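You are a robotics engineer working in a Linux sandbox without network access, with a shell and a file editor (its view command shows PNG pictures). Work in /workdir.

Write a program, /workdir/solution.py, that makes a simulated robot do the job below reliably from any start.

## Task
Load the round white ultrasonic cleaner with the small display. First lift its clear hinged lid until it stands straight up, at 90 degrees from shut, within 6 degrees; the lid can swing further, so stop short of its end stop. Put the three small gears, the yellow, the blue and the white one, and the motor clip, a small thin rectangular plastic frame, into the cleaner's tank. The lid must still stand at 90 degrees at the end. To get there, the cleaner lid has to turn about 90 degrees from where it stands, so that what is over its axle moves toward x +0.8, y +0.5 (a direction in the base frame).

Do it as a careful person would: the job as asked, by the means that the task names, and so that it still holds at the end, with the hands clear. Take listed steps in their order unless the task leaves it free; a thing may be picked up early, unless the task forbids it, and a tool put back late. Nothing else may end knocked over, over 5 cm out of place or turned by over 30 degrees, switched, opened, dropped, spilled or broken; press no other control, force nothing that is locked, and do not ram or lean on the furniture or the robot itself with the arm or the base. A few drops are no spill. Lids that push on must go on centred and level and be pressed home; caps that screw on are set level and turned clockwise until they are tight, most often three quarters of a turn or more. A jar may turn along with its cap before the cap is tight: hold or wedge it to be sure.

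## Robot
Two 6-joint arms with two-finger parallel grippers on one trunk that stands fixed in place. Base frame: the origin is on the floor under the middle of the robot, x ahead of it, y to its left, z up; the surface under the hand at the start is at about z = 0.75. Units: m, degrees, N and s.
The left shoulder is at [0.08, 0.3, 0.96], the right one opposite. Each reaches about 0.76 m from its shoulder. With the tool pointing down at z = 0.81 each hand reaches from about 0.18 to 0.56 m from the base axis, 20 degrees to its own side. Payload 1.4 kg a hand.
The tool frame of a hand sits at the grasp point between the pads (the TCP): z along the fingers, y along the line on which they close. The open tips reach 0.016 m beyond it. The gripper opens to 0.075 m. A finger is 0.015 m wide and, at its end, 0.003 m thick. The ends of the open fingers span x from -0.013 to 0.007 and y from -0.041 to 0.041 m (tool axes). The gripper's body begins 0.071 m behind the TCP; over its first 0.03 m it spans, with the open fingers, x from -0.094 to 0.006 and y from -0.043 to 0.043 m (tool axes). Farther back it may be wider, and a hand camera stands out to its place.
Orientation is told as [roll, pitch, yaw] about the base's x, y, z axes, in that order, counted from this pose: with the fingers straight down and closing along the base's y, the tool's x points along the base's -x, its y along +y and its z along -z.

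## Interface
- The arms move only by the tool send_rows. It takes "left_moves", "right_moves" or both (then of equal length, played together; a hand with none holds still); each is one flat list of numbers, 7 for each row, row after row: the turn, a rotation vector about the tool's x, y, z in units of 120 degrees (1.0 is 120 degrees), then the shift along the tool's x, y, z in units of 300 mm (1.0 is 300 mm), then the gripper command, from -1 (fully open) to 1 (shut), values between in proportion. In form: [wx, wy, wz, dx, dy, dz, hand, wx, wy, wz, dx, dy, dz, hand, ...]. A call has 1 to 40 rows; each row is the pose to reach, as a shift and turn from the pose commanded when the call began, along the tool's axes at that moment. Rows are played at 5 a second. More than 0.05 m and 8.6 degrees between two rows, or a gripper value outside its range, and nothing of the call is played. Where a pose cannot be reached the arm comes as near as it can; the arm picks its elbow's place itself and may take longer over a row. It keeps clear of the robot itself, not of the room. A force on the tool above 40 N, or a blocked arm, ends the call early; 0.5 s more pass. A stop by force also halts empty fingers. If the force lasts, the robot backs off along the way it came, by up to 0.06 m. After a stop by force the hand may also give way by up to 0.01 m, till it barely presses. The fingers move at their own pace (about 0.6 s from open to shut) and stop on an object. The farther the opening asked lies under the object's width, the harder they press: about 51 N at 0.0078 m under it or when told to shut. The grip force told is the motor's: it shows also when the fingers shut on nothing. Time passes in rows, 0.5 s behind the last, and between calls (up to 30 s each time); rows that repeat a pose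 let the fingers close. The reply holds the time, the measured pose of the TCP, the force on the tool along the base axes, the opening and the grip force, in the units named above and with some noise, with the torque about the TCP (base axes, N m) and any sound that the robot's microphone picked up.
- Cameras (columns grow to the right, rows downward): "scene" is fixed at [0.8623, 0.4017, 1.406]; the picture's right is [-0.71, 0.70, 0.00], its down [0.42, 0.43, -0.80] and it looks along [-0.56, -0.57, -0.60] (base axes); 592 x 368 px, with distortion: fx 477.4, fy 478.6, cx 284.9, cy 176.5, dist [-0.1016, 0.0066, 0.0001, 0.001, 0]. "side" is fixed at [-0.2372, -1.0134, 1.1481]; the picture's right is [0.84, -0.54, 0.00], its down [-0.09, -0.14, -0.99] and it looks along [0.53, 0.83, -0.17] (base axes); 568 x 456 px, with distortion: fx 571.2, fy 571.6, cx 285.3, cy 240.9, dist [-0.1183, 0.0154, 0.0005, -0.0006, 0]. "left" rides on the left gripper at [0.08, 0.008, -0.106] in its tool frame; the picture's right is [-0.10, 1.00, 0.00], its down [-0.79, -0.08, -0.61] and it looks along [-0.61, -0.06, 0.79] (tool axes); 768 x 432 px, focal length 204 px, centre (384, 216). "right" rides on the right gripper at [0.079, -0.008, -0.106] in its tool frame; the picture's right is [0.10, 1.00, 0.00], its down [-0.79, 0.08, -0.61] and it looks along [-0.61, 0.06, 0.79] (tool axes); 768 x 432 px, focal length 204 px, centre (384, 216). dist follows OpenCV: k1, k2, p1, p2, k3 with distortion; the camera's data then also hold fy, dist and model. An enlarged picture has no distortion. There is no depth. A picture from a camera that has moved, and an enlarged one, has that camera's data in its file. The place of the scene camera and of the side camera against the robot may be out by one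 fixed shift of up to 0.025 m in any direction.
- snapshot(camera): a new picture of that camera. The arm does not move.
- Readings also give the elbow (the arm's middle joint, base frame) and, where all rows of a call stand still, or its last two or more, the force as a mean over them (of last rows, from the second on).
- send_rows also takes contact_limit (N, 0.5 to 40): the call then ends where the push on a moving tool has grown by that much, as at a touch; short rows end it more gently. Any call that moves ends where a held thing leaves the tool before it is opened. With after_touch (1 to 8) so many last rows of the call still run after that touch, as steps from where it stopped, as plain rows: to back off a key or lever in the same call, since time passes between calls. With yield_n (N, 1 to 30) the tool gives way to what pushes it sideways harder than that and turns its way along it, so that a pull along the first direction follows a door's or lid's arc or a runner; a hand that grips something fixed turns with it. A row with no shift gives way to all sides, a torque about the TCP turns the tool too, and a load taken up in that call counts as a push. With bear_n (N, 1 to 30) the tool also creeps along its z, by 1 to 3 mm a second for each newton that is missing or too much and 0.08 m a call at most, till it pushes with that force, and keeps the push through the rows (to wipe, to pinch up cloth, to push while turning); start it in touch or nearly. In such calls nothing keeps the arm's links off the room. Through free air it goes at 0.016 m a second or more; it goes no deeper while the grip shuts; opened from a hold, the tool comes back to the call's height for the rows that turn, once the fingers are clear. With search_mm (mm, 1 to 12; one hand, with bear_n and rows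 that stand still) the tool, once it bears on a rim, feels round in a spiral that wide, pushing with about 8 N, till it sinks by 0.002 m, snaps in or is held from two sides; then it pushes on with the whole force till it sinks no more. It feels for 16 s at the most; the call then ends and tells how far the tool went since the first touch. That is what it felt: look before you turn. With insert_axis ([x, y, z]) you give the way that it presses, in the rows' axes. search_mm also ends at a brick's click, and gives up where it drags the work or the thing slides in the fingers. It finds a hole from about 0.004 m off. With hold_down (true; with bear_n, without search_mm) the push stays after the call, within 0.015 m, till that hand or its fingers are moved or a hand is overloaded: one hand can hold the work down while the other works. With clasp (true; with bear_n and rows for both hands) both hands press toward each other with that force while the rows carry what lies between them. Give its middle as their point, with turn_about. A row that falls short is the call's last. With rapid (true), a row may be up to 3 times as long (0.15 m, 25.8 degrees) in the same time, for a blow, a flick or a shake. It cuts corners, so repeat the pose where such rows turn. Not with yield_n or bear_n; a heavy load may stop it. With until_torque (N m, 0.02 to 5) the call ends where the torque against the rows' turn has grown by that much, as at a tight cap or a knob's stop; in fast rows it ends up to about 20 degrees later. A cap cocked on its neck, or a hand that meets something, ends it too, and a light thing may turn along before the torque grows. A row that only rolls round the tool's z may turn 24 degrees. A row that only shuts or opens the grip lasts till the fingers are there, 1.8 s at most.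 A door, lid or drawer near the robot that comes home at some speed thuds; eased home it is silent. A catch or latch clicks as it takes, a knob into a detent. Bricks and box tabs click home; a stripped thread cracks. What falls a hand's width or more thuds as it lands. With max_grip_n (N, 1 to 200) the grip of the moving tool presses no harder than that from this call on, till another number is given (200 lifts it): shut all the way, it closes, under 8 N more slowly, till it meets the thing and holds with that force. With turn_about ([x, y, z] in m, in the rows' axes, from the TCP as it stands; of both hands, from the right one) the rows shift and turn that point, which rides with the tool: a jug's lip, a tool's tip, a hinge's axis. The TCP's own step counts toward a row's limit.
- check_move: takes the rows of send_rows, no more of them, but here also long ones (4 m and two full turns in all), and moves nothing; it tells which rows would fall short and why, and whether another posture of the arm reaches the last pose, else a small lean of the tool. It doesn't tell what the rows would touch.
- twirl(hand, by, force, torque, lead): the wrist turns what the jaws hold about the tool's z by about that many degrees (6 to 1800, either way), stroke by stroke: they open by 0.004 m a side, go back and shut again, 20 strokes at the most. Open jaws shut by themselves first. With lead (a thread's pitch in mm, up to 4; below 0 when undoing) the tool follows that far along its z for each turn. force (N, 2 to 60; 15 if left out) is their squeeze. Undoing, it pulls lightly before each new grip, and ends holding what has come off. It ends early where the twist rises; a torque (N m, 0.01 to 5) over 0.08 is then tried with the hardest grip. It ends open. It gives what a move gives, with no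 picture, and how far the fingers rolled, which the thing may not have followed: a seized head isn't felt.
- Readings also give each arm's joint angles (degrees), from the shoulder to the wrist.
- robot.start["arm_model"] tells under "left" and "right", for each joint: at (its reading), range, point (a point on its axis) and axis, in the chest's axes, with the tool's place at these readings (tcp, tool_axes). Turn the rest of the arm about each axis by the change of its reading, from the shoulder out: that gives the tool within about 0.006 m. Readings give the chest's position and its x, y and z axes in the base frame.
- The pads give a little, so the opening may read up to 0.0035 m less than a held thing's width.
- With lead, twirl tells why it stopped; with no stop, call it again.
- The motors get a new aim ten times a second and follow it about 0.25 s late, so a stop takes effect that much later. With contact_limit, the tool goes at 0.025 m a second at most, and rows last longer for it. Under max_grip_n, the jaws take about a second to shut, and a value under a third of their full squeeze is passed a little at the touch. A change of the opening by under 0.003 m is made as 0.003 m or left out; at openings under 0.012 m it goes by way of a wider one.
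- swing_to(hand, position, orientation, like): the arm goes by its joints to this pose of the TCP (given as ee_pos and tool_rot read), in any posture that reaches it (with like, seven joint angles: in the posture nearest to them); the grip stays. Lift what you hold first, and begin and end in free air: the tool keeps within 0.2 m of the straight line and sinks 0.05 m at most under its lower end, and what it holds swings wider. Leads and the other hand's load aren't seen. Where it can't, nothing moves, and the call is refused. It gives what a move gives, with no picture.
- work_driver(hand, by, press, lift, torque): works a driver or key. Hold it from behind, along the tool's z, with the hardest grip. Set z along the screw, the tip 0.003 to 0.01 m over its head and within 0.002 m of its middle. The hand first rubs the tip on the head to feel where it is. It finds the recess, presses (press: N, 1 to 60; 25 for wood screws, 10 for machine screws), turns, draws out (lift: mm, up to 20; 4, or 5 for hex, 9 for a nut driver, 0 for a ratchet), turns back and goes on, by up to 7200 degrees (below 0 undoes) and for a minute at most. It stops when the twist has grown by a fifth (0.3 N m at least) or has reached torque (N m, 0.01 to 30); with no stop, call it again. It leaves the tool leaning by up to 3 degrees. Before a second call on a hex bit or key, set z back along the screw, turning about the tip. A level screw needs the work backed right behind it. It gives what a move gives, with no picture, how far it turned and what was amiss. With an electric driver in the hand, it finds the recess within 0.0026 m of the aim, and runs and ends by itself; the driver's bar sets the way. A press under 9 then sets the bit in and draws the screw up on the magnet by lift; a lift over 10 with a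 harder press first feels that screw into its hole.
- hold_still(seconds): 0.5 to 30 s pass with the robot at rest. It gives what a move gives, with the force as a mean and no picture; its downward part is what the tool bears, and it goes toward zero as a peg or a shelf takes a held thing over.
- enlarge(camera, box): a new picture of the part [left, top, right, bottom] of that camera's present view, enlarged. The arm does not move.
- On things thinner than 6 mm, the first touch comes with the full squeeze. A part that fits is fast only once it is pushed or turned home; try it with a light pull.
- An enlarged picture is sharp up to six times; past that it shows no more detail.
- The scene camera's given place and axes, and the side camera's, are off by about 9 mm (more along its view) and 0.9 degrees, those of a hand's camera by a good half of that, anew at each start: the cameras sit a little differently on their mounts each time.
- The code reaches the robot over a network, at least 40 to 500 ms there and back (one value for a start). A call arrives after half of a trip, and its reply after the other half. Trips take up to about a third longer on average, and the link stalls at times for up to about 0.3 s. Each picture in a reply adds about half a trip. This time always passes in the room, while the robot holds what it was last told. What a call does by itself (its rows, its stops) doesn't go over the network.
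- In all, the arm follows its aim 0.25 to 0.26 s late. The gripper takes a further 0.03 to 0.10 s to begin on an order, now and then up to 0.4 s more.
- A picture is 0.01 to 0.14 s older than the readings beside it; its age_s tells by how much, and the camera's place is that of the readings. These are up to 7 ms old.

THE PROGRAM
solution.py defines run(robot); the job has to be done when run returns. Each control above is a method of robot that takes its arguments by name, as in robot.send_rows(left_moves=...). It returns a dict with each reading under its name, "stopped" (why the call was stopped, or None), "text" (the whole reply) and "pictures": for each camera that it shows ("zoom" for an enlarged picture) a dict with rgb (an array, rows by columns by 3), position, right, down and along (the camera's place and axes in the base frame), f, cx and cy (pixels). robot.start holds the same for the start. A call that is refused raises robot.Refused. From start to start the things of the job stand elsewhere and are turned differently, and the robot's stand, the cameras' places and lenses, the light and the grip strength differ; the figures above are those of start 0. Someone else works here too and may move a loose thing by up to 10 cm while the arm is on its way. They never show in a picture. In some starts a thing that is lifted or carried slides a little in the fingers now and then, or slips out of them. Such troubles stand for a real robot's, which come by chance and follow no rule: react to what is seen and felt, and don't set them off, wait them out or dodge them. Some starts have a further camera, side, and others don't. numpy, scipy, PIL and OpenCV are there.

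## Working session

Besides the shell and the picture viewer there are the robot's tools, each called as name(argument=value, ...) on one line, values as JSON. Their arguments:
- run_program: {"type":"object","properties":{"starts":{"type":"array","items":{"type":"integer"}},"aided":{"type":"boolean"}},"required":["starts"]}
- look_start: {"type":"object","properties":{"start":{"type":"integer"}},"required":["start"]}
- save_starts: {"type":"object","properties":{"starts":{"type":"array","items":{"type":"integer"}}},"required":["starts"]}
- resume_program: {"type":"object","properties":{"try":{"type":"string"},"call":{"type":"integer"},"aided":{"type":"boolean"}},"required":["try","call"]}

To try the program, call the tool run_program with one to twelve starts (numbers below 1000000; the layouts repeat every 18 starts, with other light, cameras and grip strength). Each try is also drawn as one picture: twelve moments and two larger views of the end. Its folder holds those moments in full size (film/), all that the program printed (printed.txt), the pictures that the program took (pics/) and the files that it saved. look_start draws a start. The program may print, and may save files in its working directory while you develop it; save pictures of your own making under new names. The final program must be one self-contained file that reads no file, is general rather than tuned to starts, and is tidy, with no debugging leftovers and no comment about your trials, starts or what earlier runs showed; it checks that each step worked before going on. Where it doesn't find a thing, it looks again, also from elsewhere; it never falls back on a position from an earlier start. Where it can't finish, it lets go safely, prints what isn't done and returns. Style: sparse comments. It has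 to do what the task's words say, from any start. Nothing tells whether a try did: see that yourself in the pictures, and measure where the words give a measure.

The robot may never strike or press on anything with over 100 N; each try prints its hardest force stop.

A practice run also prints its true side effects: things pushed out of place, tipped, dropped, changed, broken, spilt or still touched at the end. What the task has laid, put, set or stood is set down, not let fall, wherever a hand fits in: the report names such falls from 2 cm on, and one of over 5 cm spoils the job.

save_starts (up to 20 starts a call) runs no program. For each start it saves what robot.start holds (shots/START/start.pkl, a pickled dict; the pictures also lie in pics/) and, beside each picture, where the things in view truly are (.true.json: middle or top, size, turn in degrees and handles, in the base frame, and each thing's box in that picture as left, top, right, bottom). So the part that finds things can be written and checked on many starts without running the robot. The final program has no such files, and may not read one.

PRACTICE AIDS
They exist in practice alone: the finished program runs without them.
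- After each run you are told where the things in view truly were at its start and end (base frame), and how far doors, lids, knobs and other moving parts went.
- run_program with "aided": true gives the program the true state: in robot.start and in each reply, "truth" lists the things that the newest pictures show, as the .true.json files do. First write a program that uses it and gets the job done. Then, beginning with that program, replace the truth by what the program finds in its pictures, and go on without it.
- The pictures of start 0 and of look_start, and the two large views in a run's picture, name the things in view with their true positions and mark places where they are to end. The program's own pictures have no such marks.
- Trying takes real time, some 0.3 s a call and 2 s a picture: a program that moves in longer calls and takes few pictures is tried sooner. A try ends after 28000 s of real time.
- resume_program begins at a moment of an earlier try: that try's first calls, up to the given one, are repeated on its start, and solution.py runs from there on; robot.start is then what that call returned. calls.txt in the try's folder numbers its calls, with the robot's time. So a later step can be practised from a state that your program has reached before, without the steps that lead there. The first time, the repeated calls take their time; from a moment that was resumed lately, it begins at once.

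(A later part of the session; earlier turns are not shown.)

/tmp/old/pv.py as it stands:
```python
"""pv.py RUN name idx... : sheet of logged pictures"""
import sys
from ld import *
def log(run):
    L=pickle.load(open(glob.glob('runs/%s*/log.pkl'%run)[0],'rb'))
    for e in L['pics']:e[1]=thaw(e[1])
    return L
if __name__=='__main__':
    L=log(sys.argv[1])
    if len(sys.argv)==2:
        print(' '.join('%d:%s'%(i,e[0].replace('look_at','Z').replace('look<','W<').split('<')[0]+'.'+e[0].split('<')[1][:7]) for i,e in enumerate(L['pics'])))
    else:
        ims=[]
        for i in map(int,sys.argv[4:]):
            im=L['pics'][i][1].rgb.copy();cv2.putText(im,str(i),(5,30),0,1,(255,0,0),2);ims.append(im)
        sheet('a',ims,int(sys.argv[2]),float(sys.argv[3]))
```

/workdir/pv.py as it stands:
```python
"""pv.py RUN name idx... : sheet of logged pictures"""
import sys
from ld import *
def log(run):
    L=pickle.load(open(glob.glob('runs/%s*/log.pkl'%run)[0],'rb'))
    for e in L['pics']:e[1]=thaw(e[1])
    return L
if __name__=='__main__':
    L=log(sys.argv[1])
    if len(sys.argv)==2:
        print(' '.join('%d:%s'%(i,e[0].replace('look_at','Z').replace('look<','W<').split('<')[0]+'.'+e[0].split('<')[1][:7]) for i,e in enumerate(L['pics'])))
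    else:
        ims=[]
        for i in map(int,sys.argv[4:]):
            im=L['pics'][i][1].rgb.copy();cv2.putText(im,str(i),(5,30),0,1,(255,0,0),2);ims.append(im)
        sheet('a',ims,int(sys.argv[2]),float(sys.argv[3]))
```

```bash
cd /workdir && cat src/h_plans.py src/f_parts.py
```

```text
TAB_GRIP, PAD = np.array([0.0725, 0, 0.003]), np.array([0.0005, 0, 0.011])
TAB_OPENING, TAB_WAY, RELEASE = 0.044, 0.035, 0.005
TANK_WAY, OVER_RIM, TILTS = (DEPTH + 0.028) * UP, 0.009, range(-10, 56, 5)


class Plan:
    """A pose of the tool, reached by way of some offsets from it and left along a straight line to p + away."""

    def __init__(self, arm, p, rot, away, opening, gap):
        self.arm, self.p, self.rot, self.away = arm, p, rot, away
        self.opening, self.gap, self.way = opening, gap, [away, 0.3 * away]

    @property
    def tilt(self):
        return np.degrees(np.arctan2(-self.rot[2, 0], -self.rot[2, 2]))


def crowding(gap, enough):
    return 3 * np.maximum(0, 1 - gap / enough) ** 2


def effort(room, arm, p, rot, away):
    """A cost for the arm's posture along these ways in, infinite where it cannot go."""
    q, reached = arm.reach(p[:, None] + np.linspace(0, 1, 5)[:, None] * away[:, None], rot[:, None])
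    links = room.link_gap(arm, q).min(1)
    return np.where(reached.all(1) & (links > 0.005), 0.5 * arm.chain.strain(q).max(1) + crowding(links, 0.022), np.inf)


def likeness(rot, plans):
    """A cost for holding the tool as in plans that have failed."""
    return sum(0.6 * np.exp(-(np.linalg.norm(turn_of(plan.rot.T @ rot), axis=1) / 0.5) ** 2) for plan in plans)


def cheapest(arm, p, rot, away, opening, gap, cost):
    i = cost.argmin()
    return Plan(arm, p[i], rot[i], away[i], opening[i], gap[i]) if np.isfinite(cost[i]) else None


def plan_grasp(room, arm, part, clutter, tilts=TILTS, failed=()):
    """A way to pinch a part where it lies, if possible unlike the plans that failed, or None."""
    radial = heading(part.place - arm.chain.points[0])
    yaw, tilt, spare = (g.ravel() for g in np.meshgrid(np.arange(-120, 121, 6), tilts, [0.004, 0.008]))
    rot = attitude(radial + yaw, tilt)
    p = part.place - pinch_offset(rot)
    away = unit(UP - rot[:, :, 2])
    away *= (CEILING + 0.025 - TABLE) / away[:, 2:]
    opening = np.minimum(2 * (part.half_width(rot[:, :, 1]) + spare), OPEN)
    cost = np.abs(tilt - 8) / 40 + 3 * (tilt > 50) + np.abs(yaw) / 250 + 0.6 * (spare < 0.005)
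    cost += effort(room, arm, p, rot, away)
    askew = np.abs((radial + yaw - part.yaw + 90) % 180 - 90)
    if part.name == CLIP:
        cost += (np.minimum(askew, 90 - askew) / 20) ** 2 + 1.2 * (askew > 45)
    elif part.place[2] > CEILING:
        cost += (askew / 20) ** 2
    hand, gap = carried(p, rot, hand_points(opening)), np.inf
    camera_margin = 0.1 * np.maximum(hand_points(0)[:, 0] - 0.01, 0)
    for share in (0, 0.15, 0.4, 0.7, 1):
        points = hand + share * away[:, None]
        gap = np.minimum(gap, (clutter.distance(points) - camera_margin).min(1))
        points[..., 2] = np.maximum(points[..., 2], part.place[2] + 0.009)
        gap = np.minimum(gap, room.fixed_distance(arm, points).min(1) - 0.003)
    return cheapest(arm, p, rot, away, opening, gap, cost + crowding(gap, 0.009) + likeness(rot, failed))


def tank_gaps(cleaner, points, offsets):
    """How far sets of points stay from the tank's wall, and from the lid, when shifted by each of the offsets."""
    gaps = []
    for offset in offsets:
        at = points + offset[..., None, :]
        at[..., 2] = np.maximum(at[..., 2], cleaner.floor[2] + 0.015)
        gaps.append([cleaner.distance(at, lid=False).min(1), cleaner.lid_distance(at, cleaner.angle).min(1)])
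    return np.min(gaps, 0)


def plan_placing(room, arm, held, taken, failed):
    """A way to set the load, picked up with the tool's axes at held, on the tank's floor beside the parts taken."""
    cleaner, opening, load = room.cleaner, arm.opening + RELEASE, arm.load
    hand, centre = hand_points(opening), load.mean(0)
    radial, size = heading(cleaner.middle - arm.chain.points[0]), np.linalg.norm(load - centre, axis=1).mean()
    low, high = np.array([[radial - 120, -5, -0.4, -0.036, -0.036, 0.003], [radial + 120, 55, 0.4, 0.036, 0.036, 0.014]])
    tried = RANDOM.uniform(low, high, (3000, 6))
    for spread in (0.1, 0.06, 0.035, 0.02, 0):
        yaw, tilt, lean, x, y, drop = tried.T
        rot = attitude(yaw, tilt) @ turn(lean[:, None] * [1, 0, 0])
        spot = cleaner.floor + np.c_[x, y, 0 * x] @ cleaner.axes.T
        height = np.maximum(drop - (hand @ rot[:, 2].T).min(0), 0.001 - (load @ rot[:, 2].T).min(0))
        p = spot - (rot @ centre) * [1, 1, 0] + height[:, None] * UP
        away = TANK_WAY + 0 * p
        gap, lid_gap = tank_gaps(cleaner, carried(p, rot, hand), np.outer([0, 0.3, 0.6, 1], TANK_WAY))
        extent = cleaner.off_centre(carried(p, rot, load)).max(1)
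        fall, slant = height + rot[:, 2] @ centre, np.arccos(np.clip(rot[:, 2] @ held[2], -1, 1))
        cost = slant + (fall / 0.016) ** 2 + (fall / 0.016) ** 6 - 10 * np.hypot(x, y) + crowding(MOUTH - extent, 0.01)
        cost += crowding(gap, 0.014) + crowding(lid_gap, 0.025) + 5 * (np.minimum(gap, lid_gap) < 0.003)
        cost += likeness(rot, failed)
        for other in taken:
            apart = (spot - other.place) * [1, 1, 0]
            overlap = size + other.half_width(unit(apart)) + 0.002 - np.linalg.norm(apart, axis=1)
            cost += 0.006 / size ** 2 * np.maximum(0, overlap)
        best, rest = np.split(np.argsort(cost), [400])
        cost[best] += effort(room, arm, p[best], rot[best], away[best])
        cost[rest] = np.inf
        tried = np.repeat(tried[np.argsort(cost)[:40]], 20, 0)
        tried = np.clip(tried + spread * (high - low) * RANDOM.normal(size=tried.shape), low, high)
    gap = np.minimum(gap, lid_gap)
    return cheapest(arm, p, rot, away, opening + 0 * gap, gap, np.where(gap > 0.001, cost, np.inf))


def way_over_rim(room, plan):
    """Offsets that bring the load from beside the cleaner low over its rim, and at once down, to a plan's pose."""
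    arm, cleaner = plan.arm, room.cleaner
    points = carried(plan.p, plan.rot, np.vstack([hand_points(arm.opening), arm.load]))
    (p, rot), spot = arm.pose(), plan.p + plan.rot @ arm.load.mean(0)
    level = (cleaner.middle - spot) * [1, 1, 0] + (cleaner.middle[2] + OVER_RIM - points[:, 2].min()) * UP

    def ways(tried):
        side, veer, radius, share = tried.T[..., None]
        outside, inside = level + (BODY + 0.03) * along(side[:, 0]), level + radius * along((side + veer)[:, 0])
        below = inside * (1 - share * [1, 1, 0]) - 2 * OVER_RIM * UP
        return np.array([outside, inside, below, 0.015 * UP + 0 * below])

    def cost_of(tried):
        way = ways(tried)
        gap, lid_gap = tank_gaps(cleaner, points, subdivided(way, 4)[:-1])
        start = p + rot @ arm.load.mean(0) - spot + 0 * way[:1]
        cost = 20 * room.exposure(spot + subdivided([*start, *way[:-1]], 30))
        cost += crowding(gap, 0.014) + crowding(lid_gap, 0.025)
        cost += sum(effort(room, arm, plan.p + a, plan.rot[None], b - a) for a, b in (way[:2], way[1::2])) / 2
        return np.where(np.minimum(gap, lid_gap) > min(plan.gap, 0.006), cost, np.inf)
    best, cost = search(cost_of, [0, -60, 0, 0], [360, 60, 0.045, 0.5], 400, 120)
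    return list(ways(best[None])[:, 0]) if np.isfinite(cost) else plan.way


def lid_poses(cleaner, angle, flip, tilt, lean):
    """Poses that hold the lid's tab by its sides."""
    rot = cleaner.axes @ attitude(180 + flip, tilt) @ turn(np.radians(lean)[..., None] * [1, 0, 0])
    origin, axes = cleaner.lid_frame(angle)
    return origin + axes @ TAB_GRIP - rot @ PAD, rot


def tab_plan(arm, p, rot):
    return Plan(arm, p, rot, TAB_WAY * unit(UP - rot[:, 2]), TAB_OPENING, 0)


def plan_lid(room, arm, goal):
    """The cost and the steps (angle, flip, tilt, lean) of the best way to take the lid to an angle by its tab."""
    cleaner, best = room.cleaner, (np.inf, None)
    angles = np.linspace(cleaner.angle, goal, int(abs(goal - cleaner.angle) / 10.1) + 2)
    tilt, lean = (g.ravel() for g in np.meshgrid(np.arange(-25, 71, 5), np.arange(-20, 21, 4)))
    change = ((tilt[:, None] - tilt) / 14) ** 2 + ((lean[:, None] - lean) / 8) ** 2
    for flip in (0, 180):
        total, came_from = np.zeros(len(tilt)), []
        for angle in angles:
            p, rot = lid_poses(cleaner, angle, flip, tilt, lean)
            q, reached = arm.reach(p, rot)
            if not reached.any():
                total += np.inf
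                break
            hand = carried(p, rot, hand_points(2 * TAB[1, 1]))
            gap = np.minimum(cleaner.distance(hand, lid=False), cleaner.lid_distance(hand, angle, tab=False)).min(1)
            others = np.minimum(room.fixed_distance(arm, hand, cleaner=False), hand[..., 2] - CEILING).min(1)
            cost = crowding(gap, 0.003) + crowding(others, 0.01) + (lean / 10) ** 2 + ((tilt - 35) / 60) ** 2
            cost += 0.5 * arm.chain.strain(q) + np.where(reached, 0, np.inf)
            if angle in angles[[0, -1]]:
                cost += np.where(arm.reach(p + TAB_WAY * unit(UP - rot[:, :, 2]), rot)[1], 0, np.inf)
            came_from.append((total + change).argmin(1))
            total = (total + change).min(1) + cost
        if total.min() < best[0]:
            states = [total.argmin()]
            for back in came_from[:0:-1]:
                states.insert(0, back[states[0]])
            best = total.min(), np.c_[angles, flip + 0 * angles, tilt[states], lean[states]]
    return best


def plan_handover(room, arm, name, tilt, pictures):
    """A way to lay a part, held at this tilt, on a bare place where the other arm can pinch it."""
    spots = room.grid[::4, ::4].reshape(-1, 3)
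    space = np.minimum(room.space[::4, ::4].ravel(), room.cleaner.off_centre(spots) - BODY - 0.02)
    spots, cost = spots[space > 0.03], crowding(space[space > 0.03], 0.08)
    tilts = {hand: tilt - np.array([0, 8, 16]) * (tilt > 20) if hand is arm else TILTS for hand in room.arms}
    for hand in room.arms:
        rot = attitude(heading((spots - hand.chain.points[0]).T), np.median(tilts[hand]))
        cost += effort(room, hand, spots - pinch_offset(rot), rot, 0.1 * UP + 0 * spots)
    for _ in range(8):
        if not np.isfinite(cost).any():
            break
        spot = spots[cost.argmin()]
        cost[np.linalg.norm(spots - spot, axis=1) < 0.035] = np.inf
        part = Sighting(name, spot, 0, heading(spot - arm.chain.points[0]))
        clutter = Clutter(part, pictures, [], room.cleaner)
        plans = {hand: plan_grasp(room, hand, part, clutter, tilts[hand]) for hand in room.arms}
        if all(plan and plan.gap > 0.005 for plan in plans.values()):
            return plans[arm]
    return None


# For each gear: its teeth, the radius at which they show best, and the range of its green-over-blue tint.
GEARS = {"yellow gear": (31, 0.0084, (-0.17, 1.5)), "blue gear": (26, 0.0073, (-1.8, -0.5)),
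         "white gear": (29, 0.0079, (-0.55, -0.24))}
CLIP = "motor clip"
PARTS = [*GEARS, CLIP]
BARS, CLIP_HALF = np.array([0.0165, 0.012]), np.array([0.0205, 0.016])
DISC_TOP, BAR_TOP, TANK_STEP = 0.003, 0.0045, 0.0005


class Sighting:
    """A part seen in a picture; the clip's yaw is the heading of its long sides."""

    def __init__(self, name, place, score, yaw=0.0):
        self.name, self.place, self.score, self.yaw = name, place, score, yaw
        self.picture, self.tumbled = None, False

    def half_width(self, direction):
        if self.name != CLIP:
            return GEARS[self.name][1] + 0.0006 + 0 * direction[..., 0]
        return np.abs(direction @ along(np.array([self.yaw, self.yaw + 90])).T) @ CLIP_HALF

    def fills(self, opening, direction):
        """Whether jaws that have shut along a direction stand as they do with a full hold on the part."""
        least = CLIP_HALF[1] - 0.001 if self.name == CLIP else GEARS[self.name][1]
        return (0.004 if self.tumbled else 2 * least - 0.0012) < opening < 2 * self.half_width(direction) + 0.003

    def corners(self, margin=0.0):
        """Points that enclose the part."""
        if self.name == CLIP:
            half = np.r_[CLIP_HALF + 2 * margin, 0]
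            ring = box(-half, half)[::2] @ turn(np.radians(self.yaw) * UP).T
        else:
            ring = along(np.arange(0, 360, 45)) * (GEARS[self.name][1] + 0.001 + margin)
        return np.vstack([self.place + ring + z * UP for z in (0, 0.007)])


def offsets(half, step):
    return plane_grid((0, 0), half, step, 0)[..., :2]


def mean_over(image, where):
    return cv2.filter2D(image, -1, np.float32(where / where.sum()))


def frame_kernel(yaw, step, gap, width):
    """Weights that take the mean beside the clip's bars from the mean on them, inside and outside."""
    xy = offsets(0.024 + gap, step) @ along(np.array([yaw, yaw + 90]))[:, :2].T
    beyond = (np.abs(xy) - BARS).max(-1)
    on, inner, outer = (np.exp(-((beyond - d) / width) ** 2) for d in (0, -gap, gap))
    return np.float32(on / on.sum() - inner / inner.sum()), np.float32(on / on.sum() - outer / outer.sum())


def tint_fits(name, tint):
    low, high = GEARS[name][2]
    red, green = np.moveaxis(tint, -1, 0)
    return np.clip(1 + np.minimum(green - low, high - green) / 0.1, 0, 1) * (red < 0.15 * np.maximum(green, 0))


def peaks(name, scores, grid, least, yaws=None):
    top = (scores == cv2.dilate(scores, np.ones((25, 25)))) & (scores > least)
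    floor = np.array([1, 1, 0])
    return [Sighting(name, grid[i, j] * floor + TABLE * UP, scores[i, j], 0 if yaws is None else yaws[i, j])
            for i, j in np.argwhere(top)[:20]]


def glimpses(picture, centre, half):
    """Things on the table that have the size, shape and colour of one of the parts."""
    step = 0.001
    grid = plane_grid(centre, half, step, TABLE + DISC_TOP)
    foreign = np.nan_to_num(picture.sample(picture.foreign, grid), nan=0.5)
    tint = picture.sample(picture.tint, grid, 0)
    shade = picture.sample(np.nan_to_num(picture.shade), grid, 0)
    r = np.linalg.norm(offsets(0.015, step), axis=-1)
    disc, core, ring = r < 0.0068, r < 0.005, (r > 0.0115) & (r < 0.0145)
    blob = mean_over(foreign, disc) - mean_over(foreign, ring)
    lighter = mean_over(shade, core) - mean_over(shade, ring)
    found = []
    for name in GEARS:
        bright = np.clip((lighter + (1.0 if name == "blue gear" else 0.35)) / 0.3, 0, 1)
        found += peaks(name, np.float32(blob * bright * tint_fits(name, mean_over(tint, core))), grid, 0.35)
    usual = cv2.medianBlur(np.uint8(40 * np.nan_to_num(picture.shade, nan=4.5)), 15) / 40
    bars = np.fmax(foreign, picture.sample(np.clip((usual - picture.shade - 0.1) / 0.35, 0, 1), grid))
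    yaws = np.arange(0, 180, 10)
    kernels = (frame_kernel(yaw, step, 0.0055, 0.0012) for yaw in yaws)
    frames = np.array([np.minimum(*(cv2.filter2D(bars, -1, k) for k in pair)) for pair in kernels])
    return found + peaks(CLIP, frames.max(0), grid, 0.35, yaws[frames.argmax(0)])


def toothed(picture, name, centre, half):
    """The place near centre that best shows this gear's teeth and colour."""
    teeth, radius, _ = GEARS[name]
    step = 0.00025
    grid = plane_grid(centre, half + 0.01, step, centre[2] + DISC_TOP)
    shade = picture.sample(picture.shade, grid)
    seen = np.float32(np.isfinite(shade))
    shade = np.nan_to_num(shade)
    shade = seen * np.tanh((shade - cv2.blur(shade, (9, 9)) / (cv2.blur(seen, (9, 9)) + 1e-6)) / 0.2)
    xy = offsets(0.01, step)
    r, angle = np.linalg.norm(xy, axis=-1), np.arctan2(xy[..., 1], xy[..., 0])
    rim = np.exp(-((r - radius) / 0.0005) ** 2)
    waves = (cv2.filter2D(shade, -1, np.float32(rim * wave(teeth * angle) / rim.sum())) for wave in (np.cos, np.sin))
    scores = np.hypot(*waves) * tint_fits(name, mean_over(picture.sample(picture.tint, grid, 0), r < 0.005))
    scores[np.linalg.norm((grid - centre)[..., :2], axis=-1) > half] = 0
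    best = np.unravel_index(scores.argmax(), scores.shape)
    return Sighting(name, grid[best] - DISC_TOP * UP, 2.5 * scores[best])


def framed(picture, centre, half):
    """The place near centre that best shows the clip's four bars."""
    step = 0.0005
    grid = plane_grid(centre, half + 0.028, step, centre[2] + BAR_TOP)
    layers = [picture.sample(picture.shade, grid) / 0.5, picture.sample(picture.tint[..., 1], grid) / 0.3]
    layers = [np.nan_to_num(layer, nan=np.nanmedian(layer)) for layer in layers if np.isfinite(layer).any()]
    best = Sighting(CLIP, centre, 0)
    for yaw in np.arange(0, 180, 4):
        kernels = frame_kernel(yaw, step, 0.0028, 0.0006)
        sides = [[cv2.filter2D(layer, -1, k) for k in kernels] for layer in layers]
        scores = sum((np.maximum(np.minimum(a, b), np.minimum(-a, -b)) for a, b in sides), 0 * grid[..., 0])
        scores[np.linalg.norm((grid - centre)[..., :2], axis=-1) > half] = 0
        if scores.max() > best.score:
            best = Sighting(CLIP, grid[np.unravel_index(scores.argmax(), scores.shape)] - BAR_TOP * UP, scores.max(), yaw)
    return best


def locate(picture, name, centre, half):
    """The best sighting of a part that lies at the height of centre and near it, in an enlarged picture."""
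    return framed(picture, centre, half) if name == CLIP else toothed(picture, name, centre, half)


def covering(picture, floor):
    """A grid on the tank's floor, and where edges that run more than one way show that something lies on it."""
    grid = plane_grid(floor, 0.05, TANK_STEP, floor[2] + DISC_TOP)
    rgb = cv2.GaussianBlur(picture.rgb.astype(np.float32), (0, 0), 1.2)
    rgb[picture.hidden] = np.nan
    dx, dy = np.gradient(np.sqrt(picture.sample(rgb, grid) + 10), axis=(0, 1))
    power = (dx ** 2 + dy ** 2).sum(2)
    full = power + 20 * np.median(np.nan_to_num(power, nan=0.01)) + 0.02
    xx, xy, yy = (cv2.GaussianBlur(np.nan_to_num(v.sum(2) / full), (0, 0), 4) for v in (dx * dx, dx * dy, dy * dy))
    covered = (xx + yy) / 2 - np.hypot((xx - yy) / 2, xy) > 0.07
    return grid, covered & (np.linalg.norm((grid - floor)[..., :2], axis=-1) < 0.048)


def patches(mask):
    """What is left of a mask on the tank's floor without its thin pieces."""
    return ndimage.binary_opening(mask, np.linalg.norm(offsets(0.003, TANK_STEP), axis=-1) < 0.0031)
```

```bash
cd /workdir && cat an13.py; cat tracer.py; python3 an13.py 023_start158 140 152 2>&1 | cut -c1-260
```

```text
import sys
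from pv import *
L=log(sys.argv[1]);a,b=map(int,sys.argv[2:4])
for m in L['moves']:
    side,cal,q0,a0,aims,q,clock,op,F,line=m
    if a<=line<=b: print(line,cal[:30],'t%.1f'%clock,len(aims),'q',np.degrees(q).round(1),'aim-q',np.degrees(aims[-1]-q).round(1),F)


import sys, traceback
LOG=dict(pics=[],events=[],truth={});LINES=[]
def say(*a):
    LINES.append(' '.join(str(x) for x in a))
def wrap(owner,name,after):
    old=getattr(owner,name) if not isinstance(owner,dict) else owner[name]
    def new(*a,**k):
        r=old(*a,**k);after(r,*a,**k);return r
    if isinstance(owner,dict): owner[name]=new
    else: setattr(owner,name,new)
def callers():
    f=sys._getframe(2);out=[]
    while f:
        if f.f_code.co_name not in('new','<module>','run','callers'):out.append(f.f_code.co_name)
        f=f.f_back
    return '<'.join(out[:3])
def ang(R): return 'y%.0f t%.0f l%.0f'%(heading(np.cross(R[:,1],UP)),np.degrees(np.arctan2(-R[2,0],-R[2,2])),np.degrees(np.arcsin(R[2,1])))
JOB=[None]
def cl():
    c=JOB[0].room.cleaner
    return None if c is None else (c.pose.copy(),c.angle)
def on_look(r,arm,w): LOG['pics'].append([callers(),r,cl(),len(LINES),dict(LOG['truth'])])
wrap(Arm,'look',on_look)
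class TimeUp(Exception): pass
def on_read(r,arm,reply):
    if reply['clock']>1300: raise TimeUp()
    for t in reply.get('truth') or []:
        if t['name'] in('spur gear','motor clip','cleaner lid','ultrasonic cleaner'): LOG['truth'][t['name'],t.get('size',[0])[0]]=t
    if reply.get('stopped'): say('  STOP',reply['stopped'][:90],reply[arm.side+'_ft_force'])
wrap(Arm,'read',on_read)
def on_go(r,arm,p,rot,speed,opening=None):
    say('   go',callers(),'miss',(p-arm.pose()[0])*1000,'F',arm.reply[arm.side+'_ft_force'],'w%.1f'%(arm.opening*1000),'t%.0f'%arm.reply['clock'])
wrap(Arm,'go',on_go)
LOG['moves']=[]
_play=Arm.play
def play(arm,aims,**k):
    q0,a0=arm.q.copy(),arm.aim.copy()
    try: _play(arm,aims,**k)
    finally:
        LOG['moves'].append((arm.side,callers(),q0,a0,np.array(aims),arm.q.copy(),arm.reply['clock'],arm.opening,arm.reply[arm.side+'_ft_force'],len(LINES)))
        if np.abs(aims[-1]-arm.q).max()>np.radians(2.8) and not arm.reply['stopped']: say('  LAG',len(aims),np.degrees(aims[-1]-arm.q),'q',np.degrees(arm.q),arm.reply['text'][:300].replace('\n',' | '))
Arm.play=play
wrap(Scout,'find_in_tank',lambda r,j,n,p:say('  tank#%d'%(len(LOG['pics'])-1),'let go',(p-j.room.cleaner.floor)*1000,'new',None if r is None else ((r.place-j.room.cleaner.floor)@j.room.cleaner.axes)[:2]*1000))
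wrap(Arm,'set_jaws',lambda r,arm,o,*a,**k:say('   jaws %.1f -> %.1f'%(o*1000,arm.opening*1000),arm.reply[arm.side+'_grip_force'],'N'))
wrap(Arm,'drift',lambda r,arm,p:say('   drift',r*1000,'links',arm.view.links))
wrap(Room,'route',lambda r,*a:len(r)>1 and say('   via',len(r)-1))
wrap(Scout,'survey',lambda r,j,arm:j.pictures[-1].view is arm.view and LOG['pics'][-1][0].startswith('survey') and not LINES[-1:]==['x'] and not any(l.startswith('survey '+arm.side) for l in LINES) and say('survey',arm.side,[p.view.links for p in j.pictures],'tips',len(arm.model.tips_seen)))
wrap(Cleaner,'fit',lambda r,c,pics:say(' fit',np.array(r),c.pose[:3]*1000,np.degrees(c.pose[3:])))
wrap(Cleaner,'shift_seen',lambda r,c,p:say('   shift',callers()[:12],None if r is None else r@c.axes*1000))
def on_lid(r,c,p,shift):
    k=r.argmax();say('   lidview#%d %.1f score %.1f rival %.1f'%(len(LOG['pics'])-1,LID_ANGLES[k],r[k],r[np.abs(LID_ANGLES-LID_ANGLES[k])>6].max()),(p.view.place-c.middle)@c.axes*100)
wrap(Cleaner,'lid_scores',on_lid)
wrap(globals(),'locate',lambda r,pic,name,c,h:say('  locate#%d'%(len(LOG['pics'])-1),name,'%.2f'%r.score,r.place[:2]*1000,'off',(r.place-c)[:2]*1000,'links',JOB[0].scout.pictures[-1].view.links,'el %.0f'%np.degrees(np.arcsin(unit(pic.view.place-c)[2])),'z%.0f'%(c[2]*1000)))
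wrap(globals(),'plan_lid',lambda r,room,arm,g:say(' lidplan',arm.side,'%.1f'%r[0],None if r[1] is None else r[1][[0,-1]].ravel()))
for nm in('plan_grasp','plan_placing'):
    wrap(globals(),nm,lambda r,room,arm,*a,nm=nm,**k:say(' ',nm,arm.side,None if r is None else 'gap %.0f open %.0f %s'%(r.gap*1000,r.opening*1000,ang(r.rot))))
wrap(globals(),'way_over_rim',lambda r,room,plan:say('  way',np.array(r).ravel()*1000))
_follow=Arm.follow
def follow(arm,path,speed=0.03,opening=None,**k):
    _follow(arm,path,speed,opening,**k)
    if callers().startswith('set_down') or sys._getframe(1).f_code.co_name=='set_down': say('   entry miss',(arm.model.frames(path[-1])[0]-arm.pose()[0])*1000,arm.reply[arm.side+'_ft_force'])
Arm.follow=follow
wrap(Scout,'measure_lid',lambda r,j,*a:say('LID %.1f'%j.room.cleaner.angle,'true',LOG['truth'].get(('cleaner lid',0),{}).get('now')))
wrap(Job,'swing_lid',lambda r,j,arm,st:say('KIN %s %.1f'%(arm.side,j.room.cleaner.angle)))
_init=Trouble.__init__
def _t(self,*a): say('TROUBLE',a[0].replace('the arm was stopped: stopped in','').replace('the ','')[:70],callers());_init(self,*a)
Trouble.__init__=_t
_ji=Job.__init__
def _j(self,robot): JOB[0]=self;_ji(self,robot)
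Job.__init__=_j
_run=run
def run(robot):
    t=time.process_time()
    try: _run(robot)
    except Exception: print(traceback.format_exc()[-1500:]);say(traceback.format_exc())
    finally:
        j=JOB[0];print('clock %.0f cpu %.0f pics %d'%(max(a.reply['clock'] for a in j.arms),time.process_time()-t,len(LOG['pics'])),'mb',__import__('resource').getrusage(0).ru_maxrss//1024,[l[:48].replace('TROUBLE ','') for l in LINES if l.startswith(('TROUBLE','LID','KIN'))][:12])
        for e in LOG['pics']: e[1]=freeze(e[1])
        LOG['errors']=[a.model.errors for a in j.arms];LOG['cleaner']=cl()
        pickle.dump(LOG,open('log.pkl','wb'));open('trace.txt','w').write('\n'.join(LINES)+'\n')
143 send<follow<follow t594.4 24 q [17.9 58.7 42.8 37.8 98.2 63.1] aim-q [-0.2  0.4  0.1  0.1  0.4  0.1] [5.5, 2.4, 2.0]
146 send<follow<follow t607.7 13 q [15.  60.1 39.7 40.2 90.3  1.9] aim-q [-0.1  0.4  0.3 -0.2 -0.2 -0.4] [-1.5, -0.3, 0.4]
150 send<follow<follow t624.8 19 q [ 27.1  51.5  62.9  31.5 106.1 -90. ] aim-q [ 0.3 -1.   0.3 -0.3  0.2 -0.5] [5.6, 3.0, -1.4]
```

```bash
cd /workdir && cat src/d_arm.py src/c_hand.py; cat pv.py
```

```text
OPEN, EMPTY, NOTHING = 0.075, 0.0025, np.zeros((0, 3))
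JOINT_LAG = np.radians([0.18, 0.62, 0.45, 0.22, 0.35, 0.2])
WIDE = (128, 0, 640, 288)


def camera_pose(data):
    return np.array(data["position"], float), squared_up(np.c_[data["right"], data["down"], data["along"]])


class Arm:
    """One arm: its moves, made in joint space with the joints' friction allowed for, and its camera."""

    def __init__(self, robot, side):
        self.robot, self.side, start = robot, side, robot.start
        self.chain = Chain(start["arm_model"][side], np.array(start["chest position"]), np.array(start["chest axes"]))
        self.model = Model(self.chain)
        place, axes = camera_pose(start["pictures"][side])
        self.model.camera_place = self.chain.tool.T @ (place - self.chain.tcp)
        self.model.camera_axes = self.chain.tool.T @ axes
        self.q, self.in_step = self.chain.home.copy(), True
        self.read(start)
        self.aim, self.asked, self.load = self.q.copy(), OPEN, NOTHING
        self.view = self.way_out = None

    def read(self, reply):
        self.reply = reply
        self.opening = reply[self.side + "_grip_width"]
        self.angles = np.radians(reply[self.side + "_joint angles"])[JOINTS]
        rot = Rotation.from_euler("xyz", reply[self.side + "_tool_rot"], degrees=True).as_matrix() @ DOWNWARD
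        self.fuse(np.array(reply[self.side + "_ee_pos"]), rot, 1500)

    def fuse(self, p, rot, turn_weight):
        """Joint angles from their coarse readings and the finer reading of the pose."""
        q, weight = self.angles.copy(), np.r_[[1e4] * 3, [turn_weight] * 3, [1500] * 6]
        for _ in range(2):
            at, axes_now, points, axes = self.chain.frames(q)
            miss = np.r_[p - at, turn_of(rot @ axes_now.T), self.angles - q]
            jac = np.vstack([self.chain.jacobian(at, points, axes), np.eye(6)])
            q += np.linalg.lstsq(jac * weight[:, None], miss * weight, rcond=None)[0]
        self.model.last_way = np.clip(self.model.last_way + (q - self.q) / 0.002, -1, 1)
        self.q = q

    def pose(self):
        return self.model.frames(self.q)[:2]

    def send(self, aims, opening=None, **options):
        """Play one row for each set of joint angles."""
        self.asked = self.asked if opening is None else opening
        aims = np.vstack([self.aim, np.clip(aims, self.chain.low - 0.03, self.chain.high + 0.03)])
        while (too_long := np.flatnonzero(self.strides(aims, 0.046, 0.14) > 1)).size:
            aims = np.insert(aims, too_long + 1, (aims[too_long] + aims[too_long + 1]) / 2, 0)
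        for batch in np.split(aims[1:], range(40, len(aims) - 1, 40)):
            self.play(batch, **options)
        if self.astray():
            self.play(np.tile(self.aim, (8, 1)))
        if self.astray():
            self.in_step = False
            raise Trouble("the arm did not follow")

    def astray(self):
        return np.abs(self.aim - self.q).max() > 0.2 or self.strides(np.array([self.aim, self.q]), 0.028, 0.08)[0] > 1

    def play(self, aims, **options):
        p0, rot0, _, _ = self.chain.frames(self.aim)
        p, rot, _, _ = self.chain.frames(aims)
        grip = np.full(len(p), np.clip(1 - 2 * self.asked / OPEN, -1, 1))
        rows = np.c_[np.degrees(turn_of(rot0.T @ rot)) / 120, (p - p0) @ rot0 / 0.3, grip]
        self.read(self.robot.send_rows(**{self.side + "_moves": rows.ravel().tolist()}, **options))
        self.aim = aims[-1]
        if self.reply["stopped"]:
            self.aim, self.in_step = self.q.copy(), False
            raise Trouble("the arm was stopped: " + self.reply["stopped"])
        if len(self.load) and self.opening < EMPTY:
            raise Trouble("the fingers have lost their hold")

    def strides(self, path, shift, swing):
        """The steps of a path in units of a shift or a swing of the tool, whichever gives more."""
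        p, rot, _, _ = self.chain.frames(path)
        turned = np.linalg.norm(turn_of(rot[1:] @ rot[:-1].swapaxes(1, 2)), axis=1)
        return np.maximum(np.linalg.norm(np.diff(p, axis=0), axis=1) / shift, turned / swing)

    def regain_step(self):
        """After a stop the commanded pose is unknown: command the present one anew."""
        aim = self.q.copy()
        p, rot, _, _ = self.chain.frames(aim)
        angles = Rotation.from_matrix(rot @ DOWNWARD).as_euler("xyz", degrees=True)
        self.read(self.robot.swing_to(hand=self.side, position=p.tolist(), orientation=angles.tolist(),
                                      like=list(self.reply[self.side + "_joint angles"])))
        self.aim, self.in_step = aim, True

    def follow(self, path, speed=0.03, opening=None, **options):
        """Go through the joint angles of path, easing in and out, at most speed metres a row."""
        fine = subdivided(np.vstack([self.q, path]), 12)
        cost = np.maximum(self.strides(fine, speed, min(0.115, 9 * speed)), np.abs(np.diff(fine, axis=0)).max(1) / 0.13)
        clock = np.r_[0, np.cumsum(cost + 1e-9)]
        count = int(np.ceil(clock[-1])) + 2
        pace = np.minimum(np.minimum(np.arange(1, count + 1), np.arange(count, 0, -1)) / 3, 1)
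        while pace.sum() < clock[-1]:
            pace = np.insert(pace, len(pace) // 2, 1)
        ticks = np.cumsum(pace) / pace.sum() * clock[-1]
        wanted = np.stack([np.interp(ticks, clock, column) for column in fine.T], 1)
        lead, aims = np.clip((self.aim - self.q) / JOINT_LAG, -1, 1), []
        for before, now in zip(np.vstack([self.q, wanted]), wanted):
            lead = np.clip(lead + (now - before) / 0.002, -1, 1)
            aims.append(now + lead * JOINT_LAG)
        self.send(np.array(aims + aims[-1:]), opening, **options)

    def reach(self, p, rot):
        """Joint angles for poses in the arm's usual posture, and whether they reach them."""
        seed = self.chain.home + np.zeros(np.shape(p)[:-1] + (1,))
        out = p - self.chain.points[0]
        seed[..., 0] = np.arctan2(out[..., 1], out[..., 0])
        return self.model.solve(p, rot, seed)

    def straight(self, p, rot, start=None):
        """Joint angles along the straight way to a pose."""
        start = self.q if start is None else start
        p0, rot0, _, _ = self.model.frames(start)
        swing = turn_of(rot @ rot0.T)
        n = int(max(np.linalg.norm(p - p0) / 0.01, np.linalg.norm(swing) / 0.08)) + 1
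        share = np.arange(1, n + 1)[:, None] / n
        return self.model.solve(p0 + share * (p - p0), turn(share * swing) @ rot0, start)[0]

    def go(self, p, rot, speed, opening=None):
        self.follow(self.straight(p, rot), speed, opening)

    def close_in(self, p, rot, back, within, press=0.0):
        """Go straight to a pose; where friction leaves the tool off it, go back a little and aim beyond."""
        bias = np.zeros(3)
        for attempt in range(5):
            self.go(p + bias - press * UP, rot, 0.008)
            miss = p - self.pose()[0]
            miss[2] *= not press
            if np.linalg.norm(miss @ rot / within) < 1 + 0.15 * attempt:
                return
            if attempt and np.linalg.norm(miss) > 0.012:
                break
            bias += 0.6 * np.clip(miss, -0.004, 0.004)
            self.go(p + bias + back, rot, 0.012)
        raise Trouble("the hand does not get to its place")

    def set_jaws(self, opening, rows=3, **options):
        """The joints are eased first: under strain the hand would slide as the fingers move."""
        self.send(np.tile(self.q, (2, 1)))
        self.send(np.tile(self.aim, (rows, 1)), opening, **options)

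    def look(self, window):
        """A picture of a window of the camera's field, taken at rest."""
        for _ in range(3):
            data = self.robot.enlarge(camera=self.side, box=[float(v) for v in window])["pictures"]["zoom"]
            place, axes = camera_pose(data)
            rot, before = axes @ self.model.camera_axes.T, self.q
            self.fuse(place - rot @ self.model.camera_place, rot, 3000)
            if np.abs(self.q - before).max() < 0.002:
                break
        return Picture(data, View(self.model, self.q, self.opening))

    def look_at(self, point, radius):
        """An enlarged picture of a ball around a point, taken from the place of the last wide one."""
        local = (point - self.view.place) @ self.view.axes
        centre = np.array([384, 216]) + 204 * local[:2] / max(local[2], 0.02)
        half = np.clip(204 * radius * np.linalg.norm(local) / max(local[2], 0.02) ** 2, 36, 200) * np.array([16 / 9, 1])
        centre = np.clip(centre, half, [768, 432] - half)
        picture = self.look((*(centre - half), *(centre + half)))
        picture.view.slack = self.view.slack
        picture.view.update()
        return picture

    def drift(self, p):
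        """How far the hand, near the last view, truly is from where the model puts it."""
        return self.view.slack[:3] + np.cross(self.view.slack[3:], p - self.view.place)


# A finger's outline in the tool's x and z, with its thickness there.
FINGER = np.array([[0.007, 0.016, 0.003], [-0.005, 0.016, 0.003], [0.007, -0.012, 0.008], [-0.033, -0.012, 0.008],
                   [0.007, -0.033, 0.017], [-0.055, -0.033, 0.017], [0.007, -0.05, 0.025], [-0.097, -0.05, 0.025],
                   [0.007, -0.068, 0.025], [-0.097, -0.068, 0.025]])
CAMERA = [(0.074, -0.116), (0.091, -0.103), (0.092, -0.139), (0.108, -0.125)]


def box(low, high):
    return np.array(np.meshgrid(*zip(low, high))).reshape(3, -1).T


def hand_parts(opening):
    """Corners of the hand's convex pieces in the tool frame."""
    parts = []
    for side in (-1, 1):
        for k in range(0, len(FINGER) - 2, 2):
            x, z, thick = FINGER[k:k + 4].T
            parts.append(np.vstack([np.c_[x, side * (opening / 2 + t), z] for t in (0 * thick, thick)]))
    parts.append(box((-0.097, -0.043, -0.09), (0.007, 0.043, -0.062)))
    return parts + [box((-0.073, -0.029, -0.15), (-0.015, 0.029, -0.09))]


def hand_points(opening):
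    """Points on the fingers, the gripper's body and the camera in the tool frame, for one or many openings."""
    levels = np.array([16, 13, 9, 4, -3, -12, -19, -26, -33, -37, -41, -45, -50, -68]) / 1000
    back, front = (np.stack([np.interp(levels, edge[:, 1], column) for column in edge.T], 1)
                   for edge in (FINGER[-2::-2], FINGER[::-2]))
    x, z, thick = np.vstack([back, (back + front) / 2, front]).T
    fingers = np.vstack([np.c_[x, side * t, z] for side in (-1, 1) for t in (0 * thick, thick)])
    body = np.array(np.meshgrid(np.linspace(-0.097, 0.007, 5), np.linspace(-0.043, 0.043, 4), [-0.09, -0.062]))
    stalk = np.linspace([0, 0, -0.1], [0.07, 0, -0.118], 5)
    camera = [(x, y, z) for x, z in CAMERA for y in (-0.02, 0, 0.02)]
    knob = box((-0.093, -0.015, -0.115), (-0.075, 0.015, -0.1))
    shut = np.vstack([fingers, body.reshape(3, -1).T, stalk, camera, knob[::2]])
    travel = np.zeros_like(shut)
    travel[:len(fingers), 1] = np.repeat([-0.5, 0.5], len(fingers) // 2)
    return shut + np.multiply.outer(opening, travel)


def pinch_offset(rot):
    """From the TCP to the spot that the pads close over when the fingertips stand on the table."""
    corners = np.array([[0.007, 0, 0.004], [0.007, 0, 0.013], [0.005, 0, 0.016], [-0.004, 0, 0.016], [-0.012, 0, 0.008]])
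    tip = np.vstack([np.linspace(a, b, int(np.linalg.norm(b - a) / 0.0004)) for a, b in zip(corners, corners[1:])])
    tip = tip @ rot.swapaxes(-1, -2)
    lowest = tip[..., 2:].min(-2)
    near = tip[..., 2:] < lowest[..., None, :] + 0.003
    return np.concatenate([(tip[..., :2] * near).sum(-2) / near.sum(-2), lowest], -1)
"""pv.py RUN name idx... : sheet of logged pictures"""
import sys
from ld import *
def log(run):
    L=pickle.load(open(glob.glob('runs/%s*/log.pkl'%run)[0],'rb'))
    for e in L['pics']:e[1]=thaw(e[1])
    return L
if __name__=='__main__':
    L=log(sys.argv[1])
    if len(sys.argv)==2:
        print(' '.join('%d:%s'%(i,e[0].replace('look_at','Z').replace('look<','W<').split('<')[0]+'.'+e[0].split('<')[1][:7]) for i,e in enumerate(L['pics'])))
    else:
        ims=[]
        for i in map(int,sys.argv[4:]):
            im=L['pics'][i][1].rgb.copy();cv2.putText(im,str(i),(5,30),0,1,(255,0,0),2);ims.append(im)
        sheet('a',ims,int(sys.argv[2]),float(sys.argv[3]))
```

```bash
cd /workdir && python3 an13.py 023_start158 96 106 2>&1 | cut -c1-260; python3 pv.py 023_start158 2 0.9 53 54 55 56 57 58
```

```text
97 send<follow<follow t385.9 20 q [ 24.5  55.3  61.3  12.1  73.8 -14.6] aim-q [ 0.2  0.6  0.1 -0.9 -0.5 -0.3] [-6.4, 2.8, -0.2]
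99 send<follow<follow t392.9 17 q [ 26.5  77.   41.    9.2  75.1 -13.6] aim-q [ 0.3  1.4 -0.9  0.8  0.3  0.3] [-8.9, 4.6, 2.7]
100 send<follow<follow t394.5 5 q [ 26.2  71.7  48.6   8.6  75.  -13.5] aim-q [ 0.  -1.2  0.4 -0.3 -0.5  0.2] [8.0, -4.8, -1.9]
101 send<follow<follow t396.3 6 q [ 26.4  76.6  41.9   8.9  75.  -13.3] aim-q [ 0.2  1.1 -0.4  0.4  0.   0.2] [-8.8, 5.1, 2.9]
102 send<set_jaws<pick t397.3 2 q [ 26.3  76.6  41.9   8.3  75.  -13.3] aim-q [ 0.1 -0.1 -0.   0.6 -0.   0. ] [1.0, -0.1, -0.2]
102 send<set_jaws<pick t403.1 7 q [ 26.3  76.4  42.3   8.   74.9 -13.2] aim-q [ 0.1  0.1 -0.5  0.9  0.1 -0.1] [0.5, -0.1, 0.7]
103 send<set_jaws<withdraw t404.0 2 q [ 26.3  76.5  42.4   7.8  74.9 -13.3] aim-q [ 0.  -0.  -0.   0.2  0.   0.1] [2.1, -0.1, 0.0]
103 send<set_jaws<withdraw t405.8 4 q [ 26.2  76.3  42.9   6.9  75.3 -13.3] aim-q [ 0.2  0.1 -0.6  1.1 -0.4  0.1] [4.8, -2.4, -0.6]
104 send<follow<follow t408.2 9 q [ 24.6  55.8  61.9  11.5  73.5 -14.5] aim-q [-0.2 -1.1  0.2  0.3 -0.1 -0.3] [3.2, -2.6, -0.2]
```

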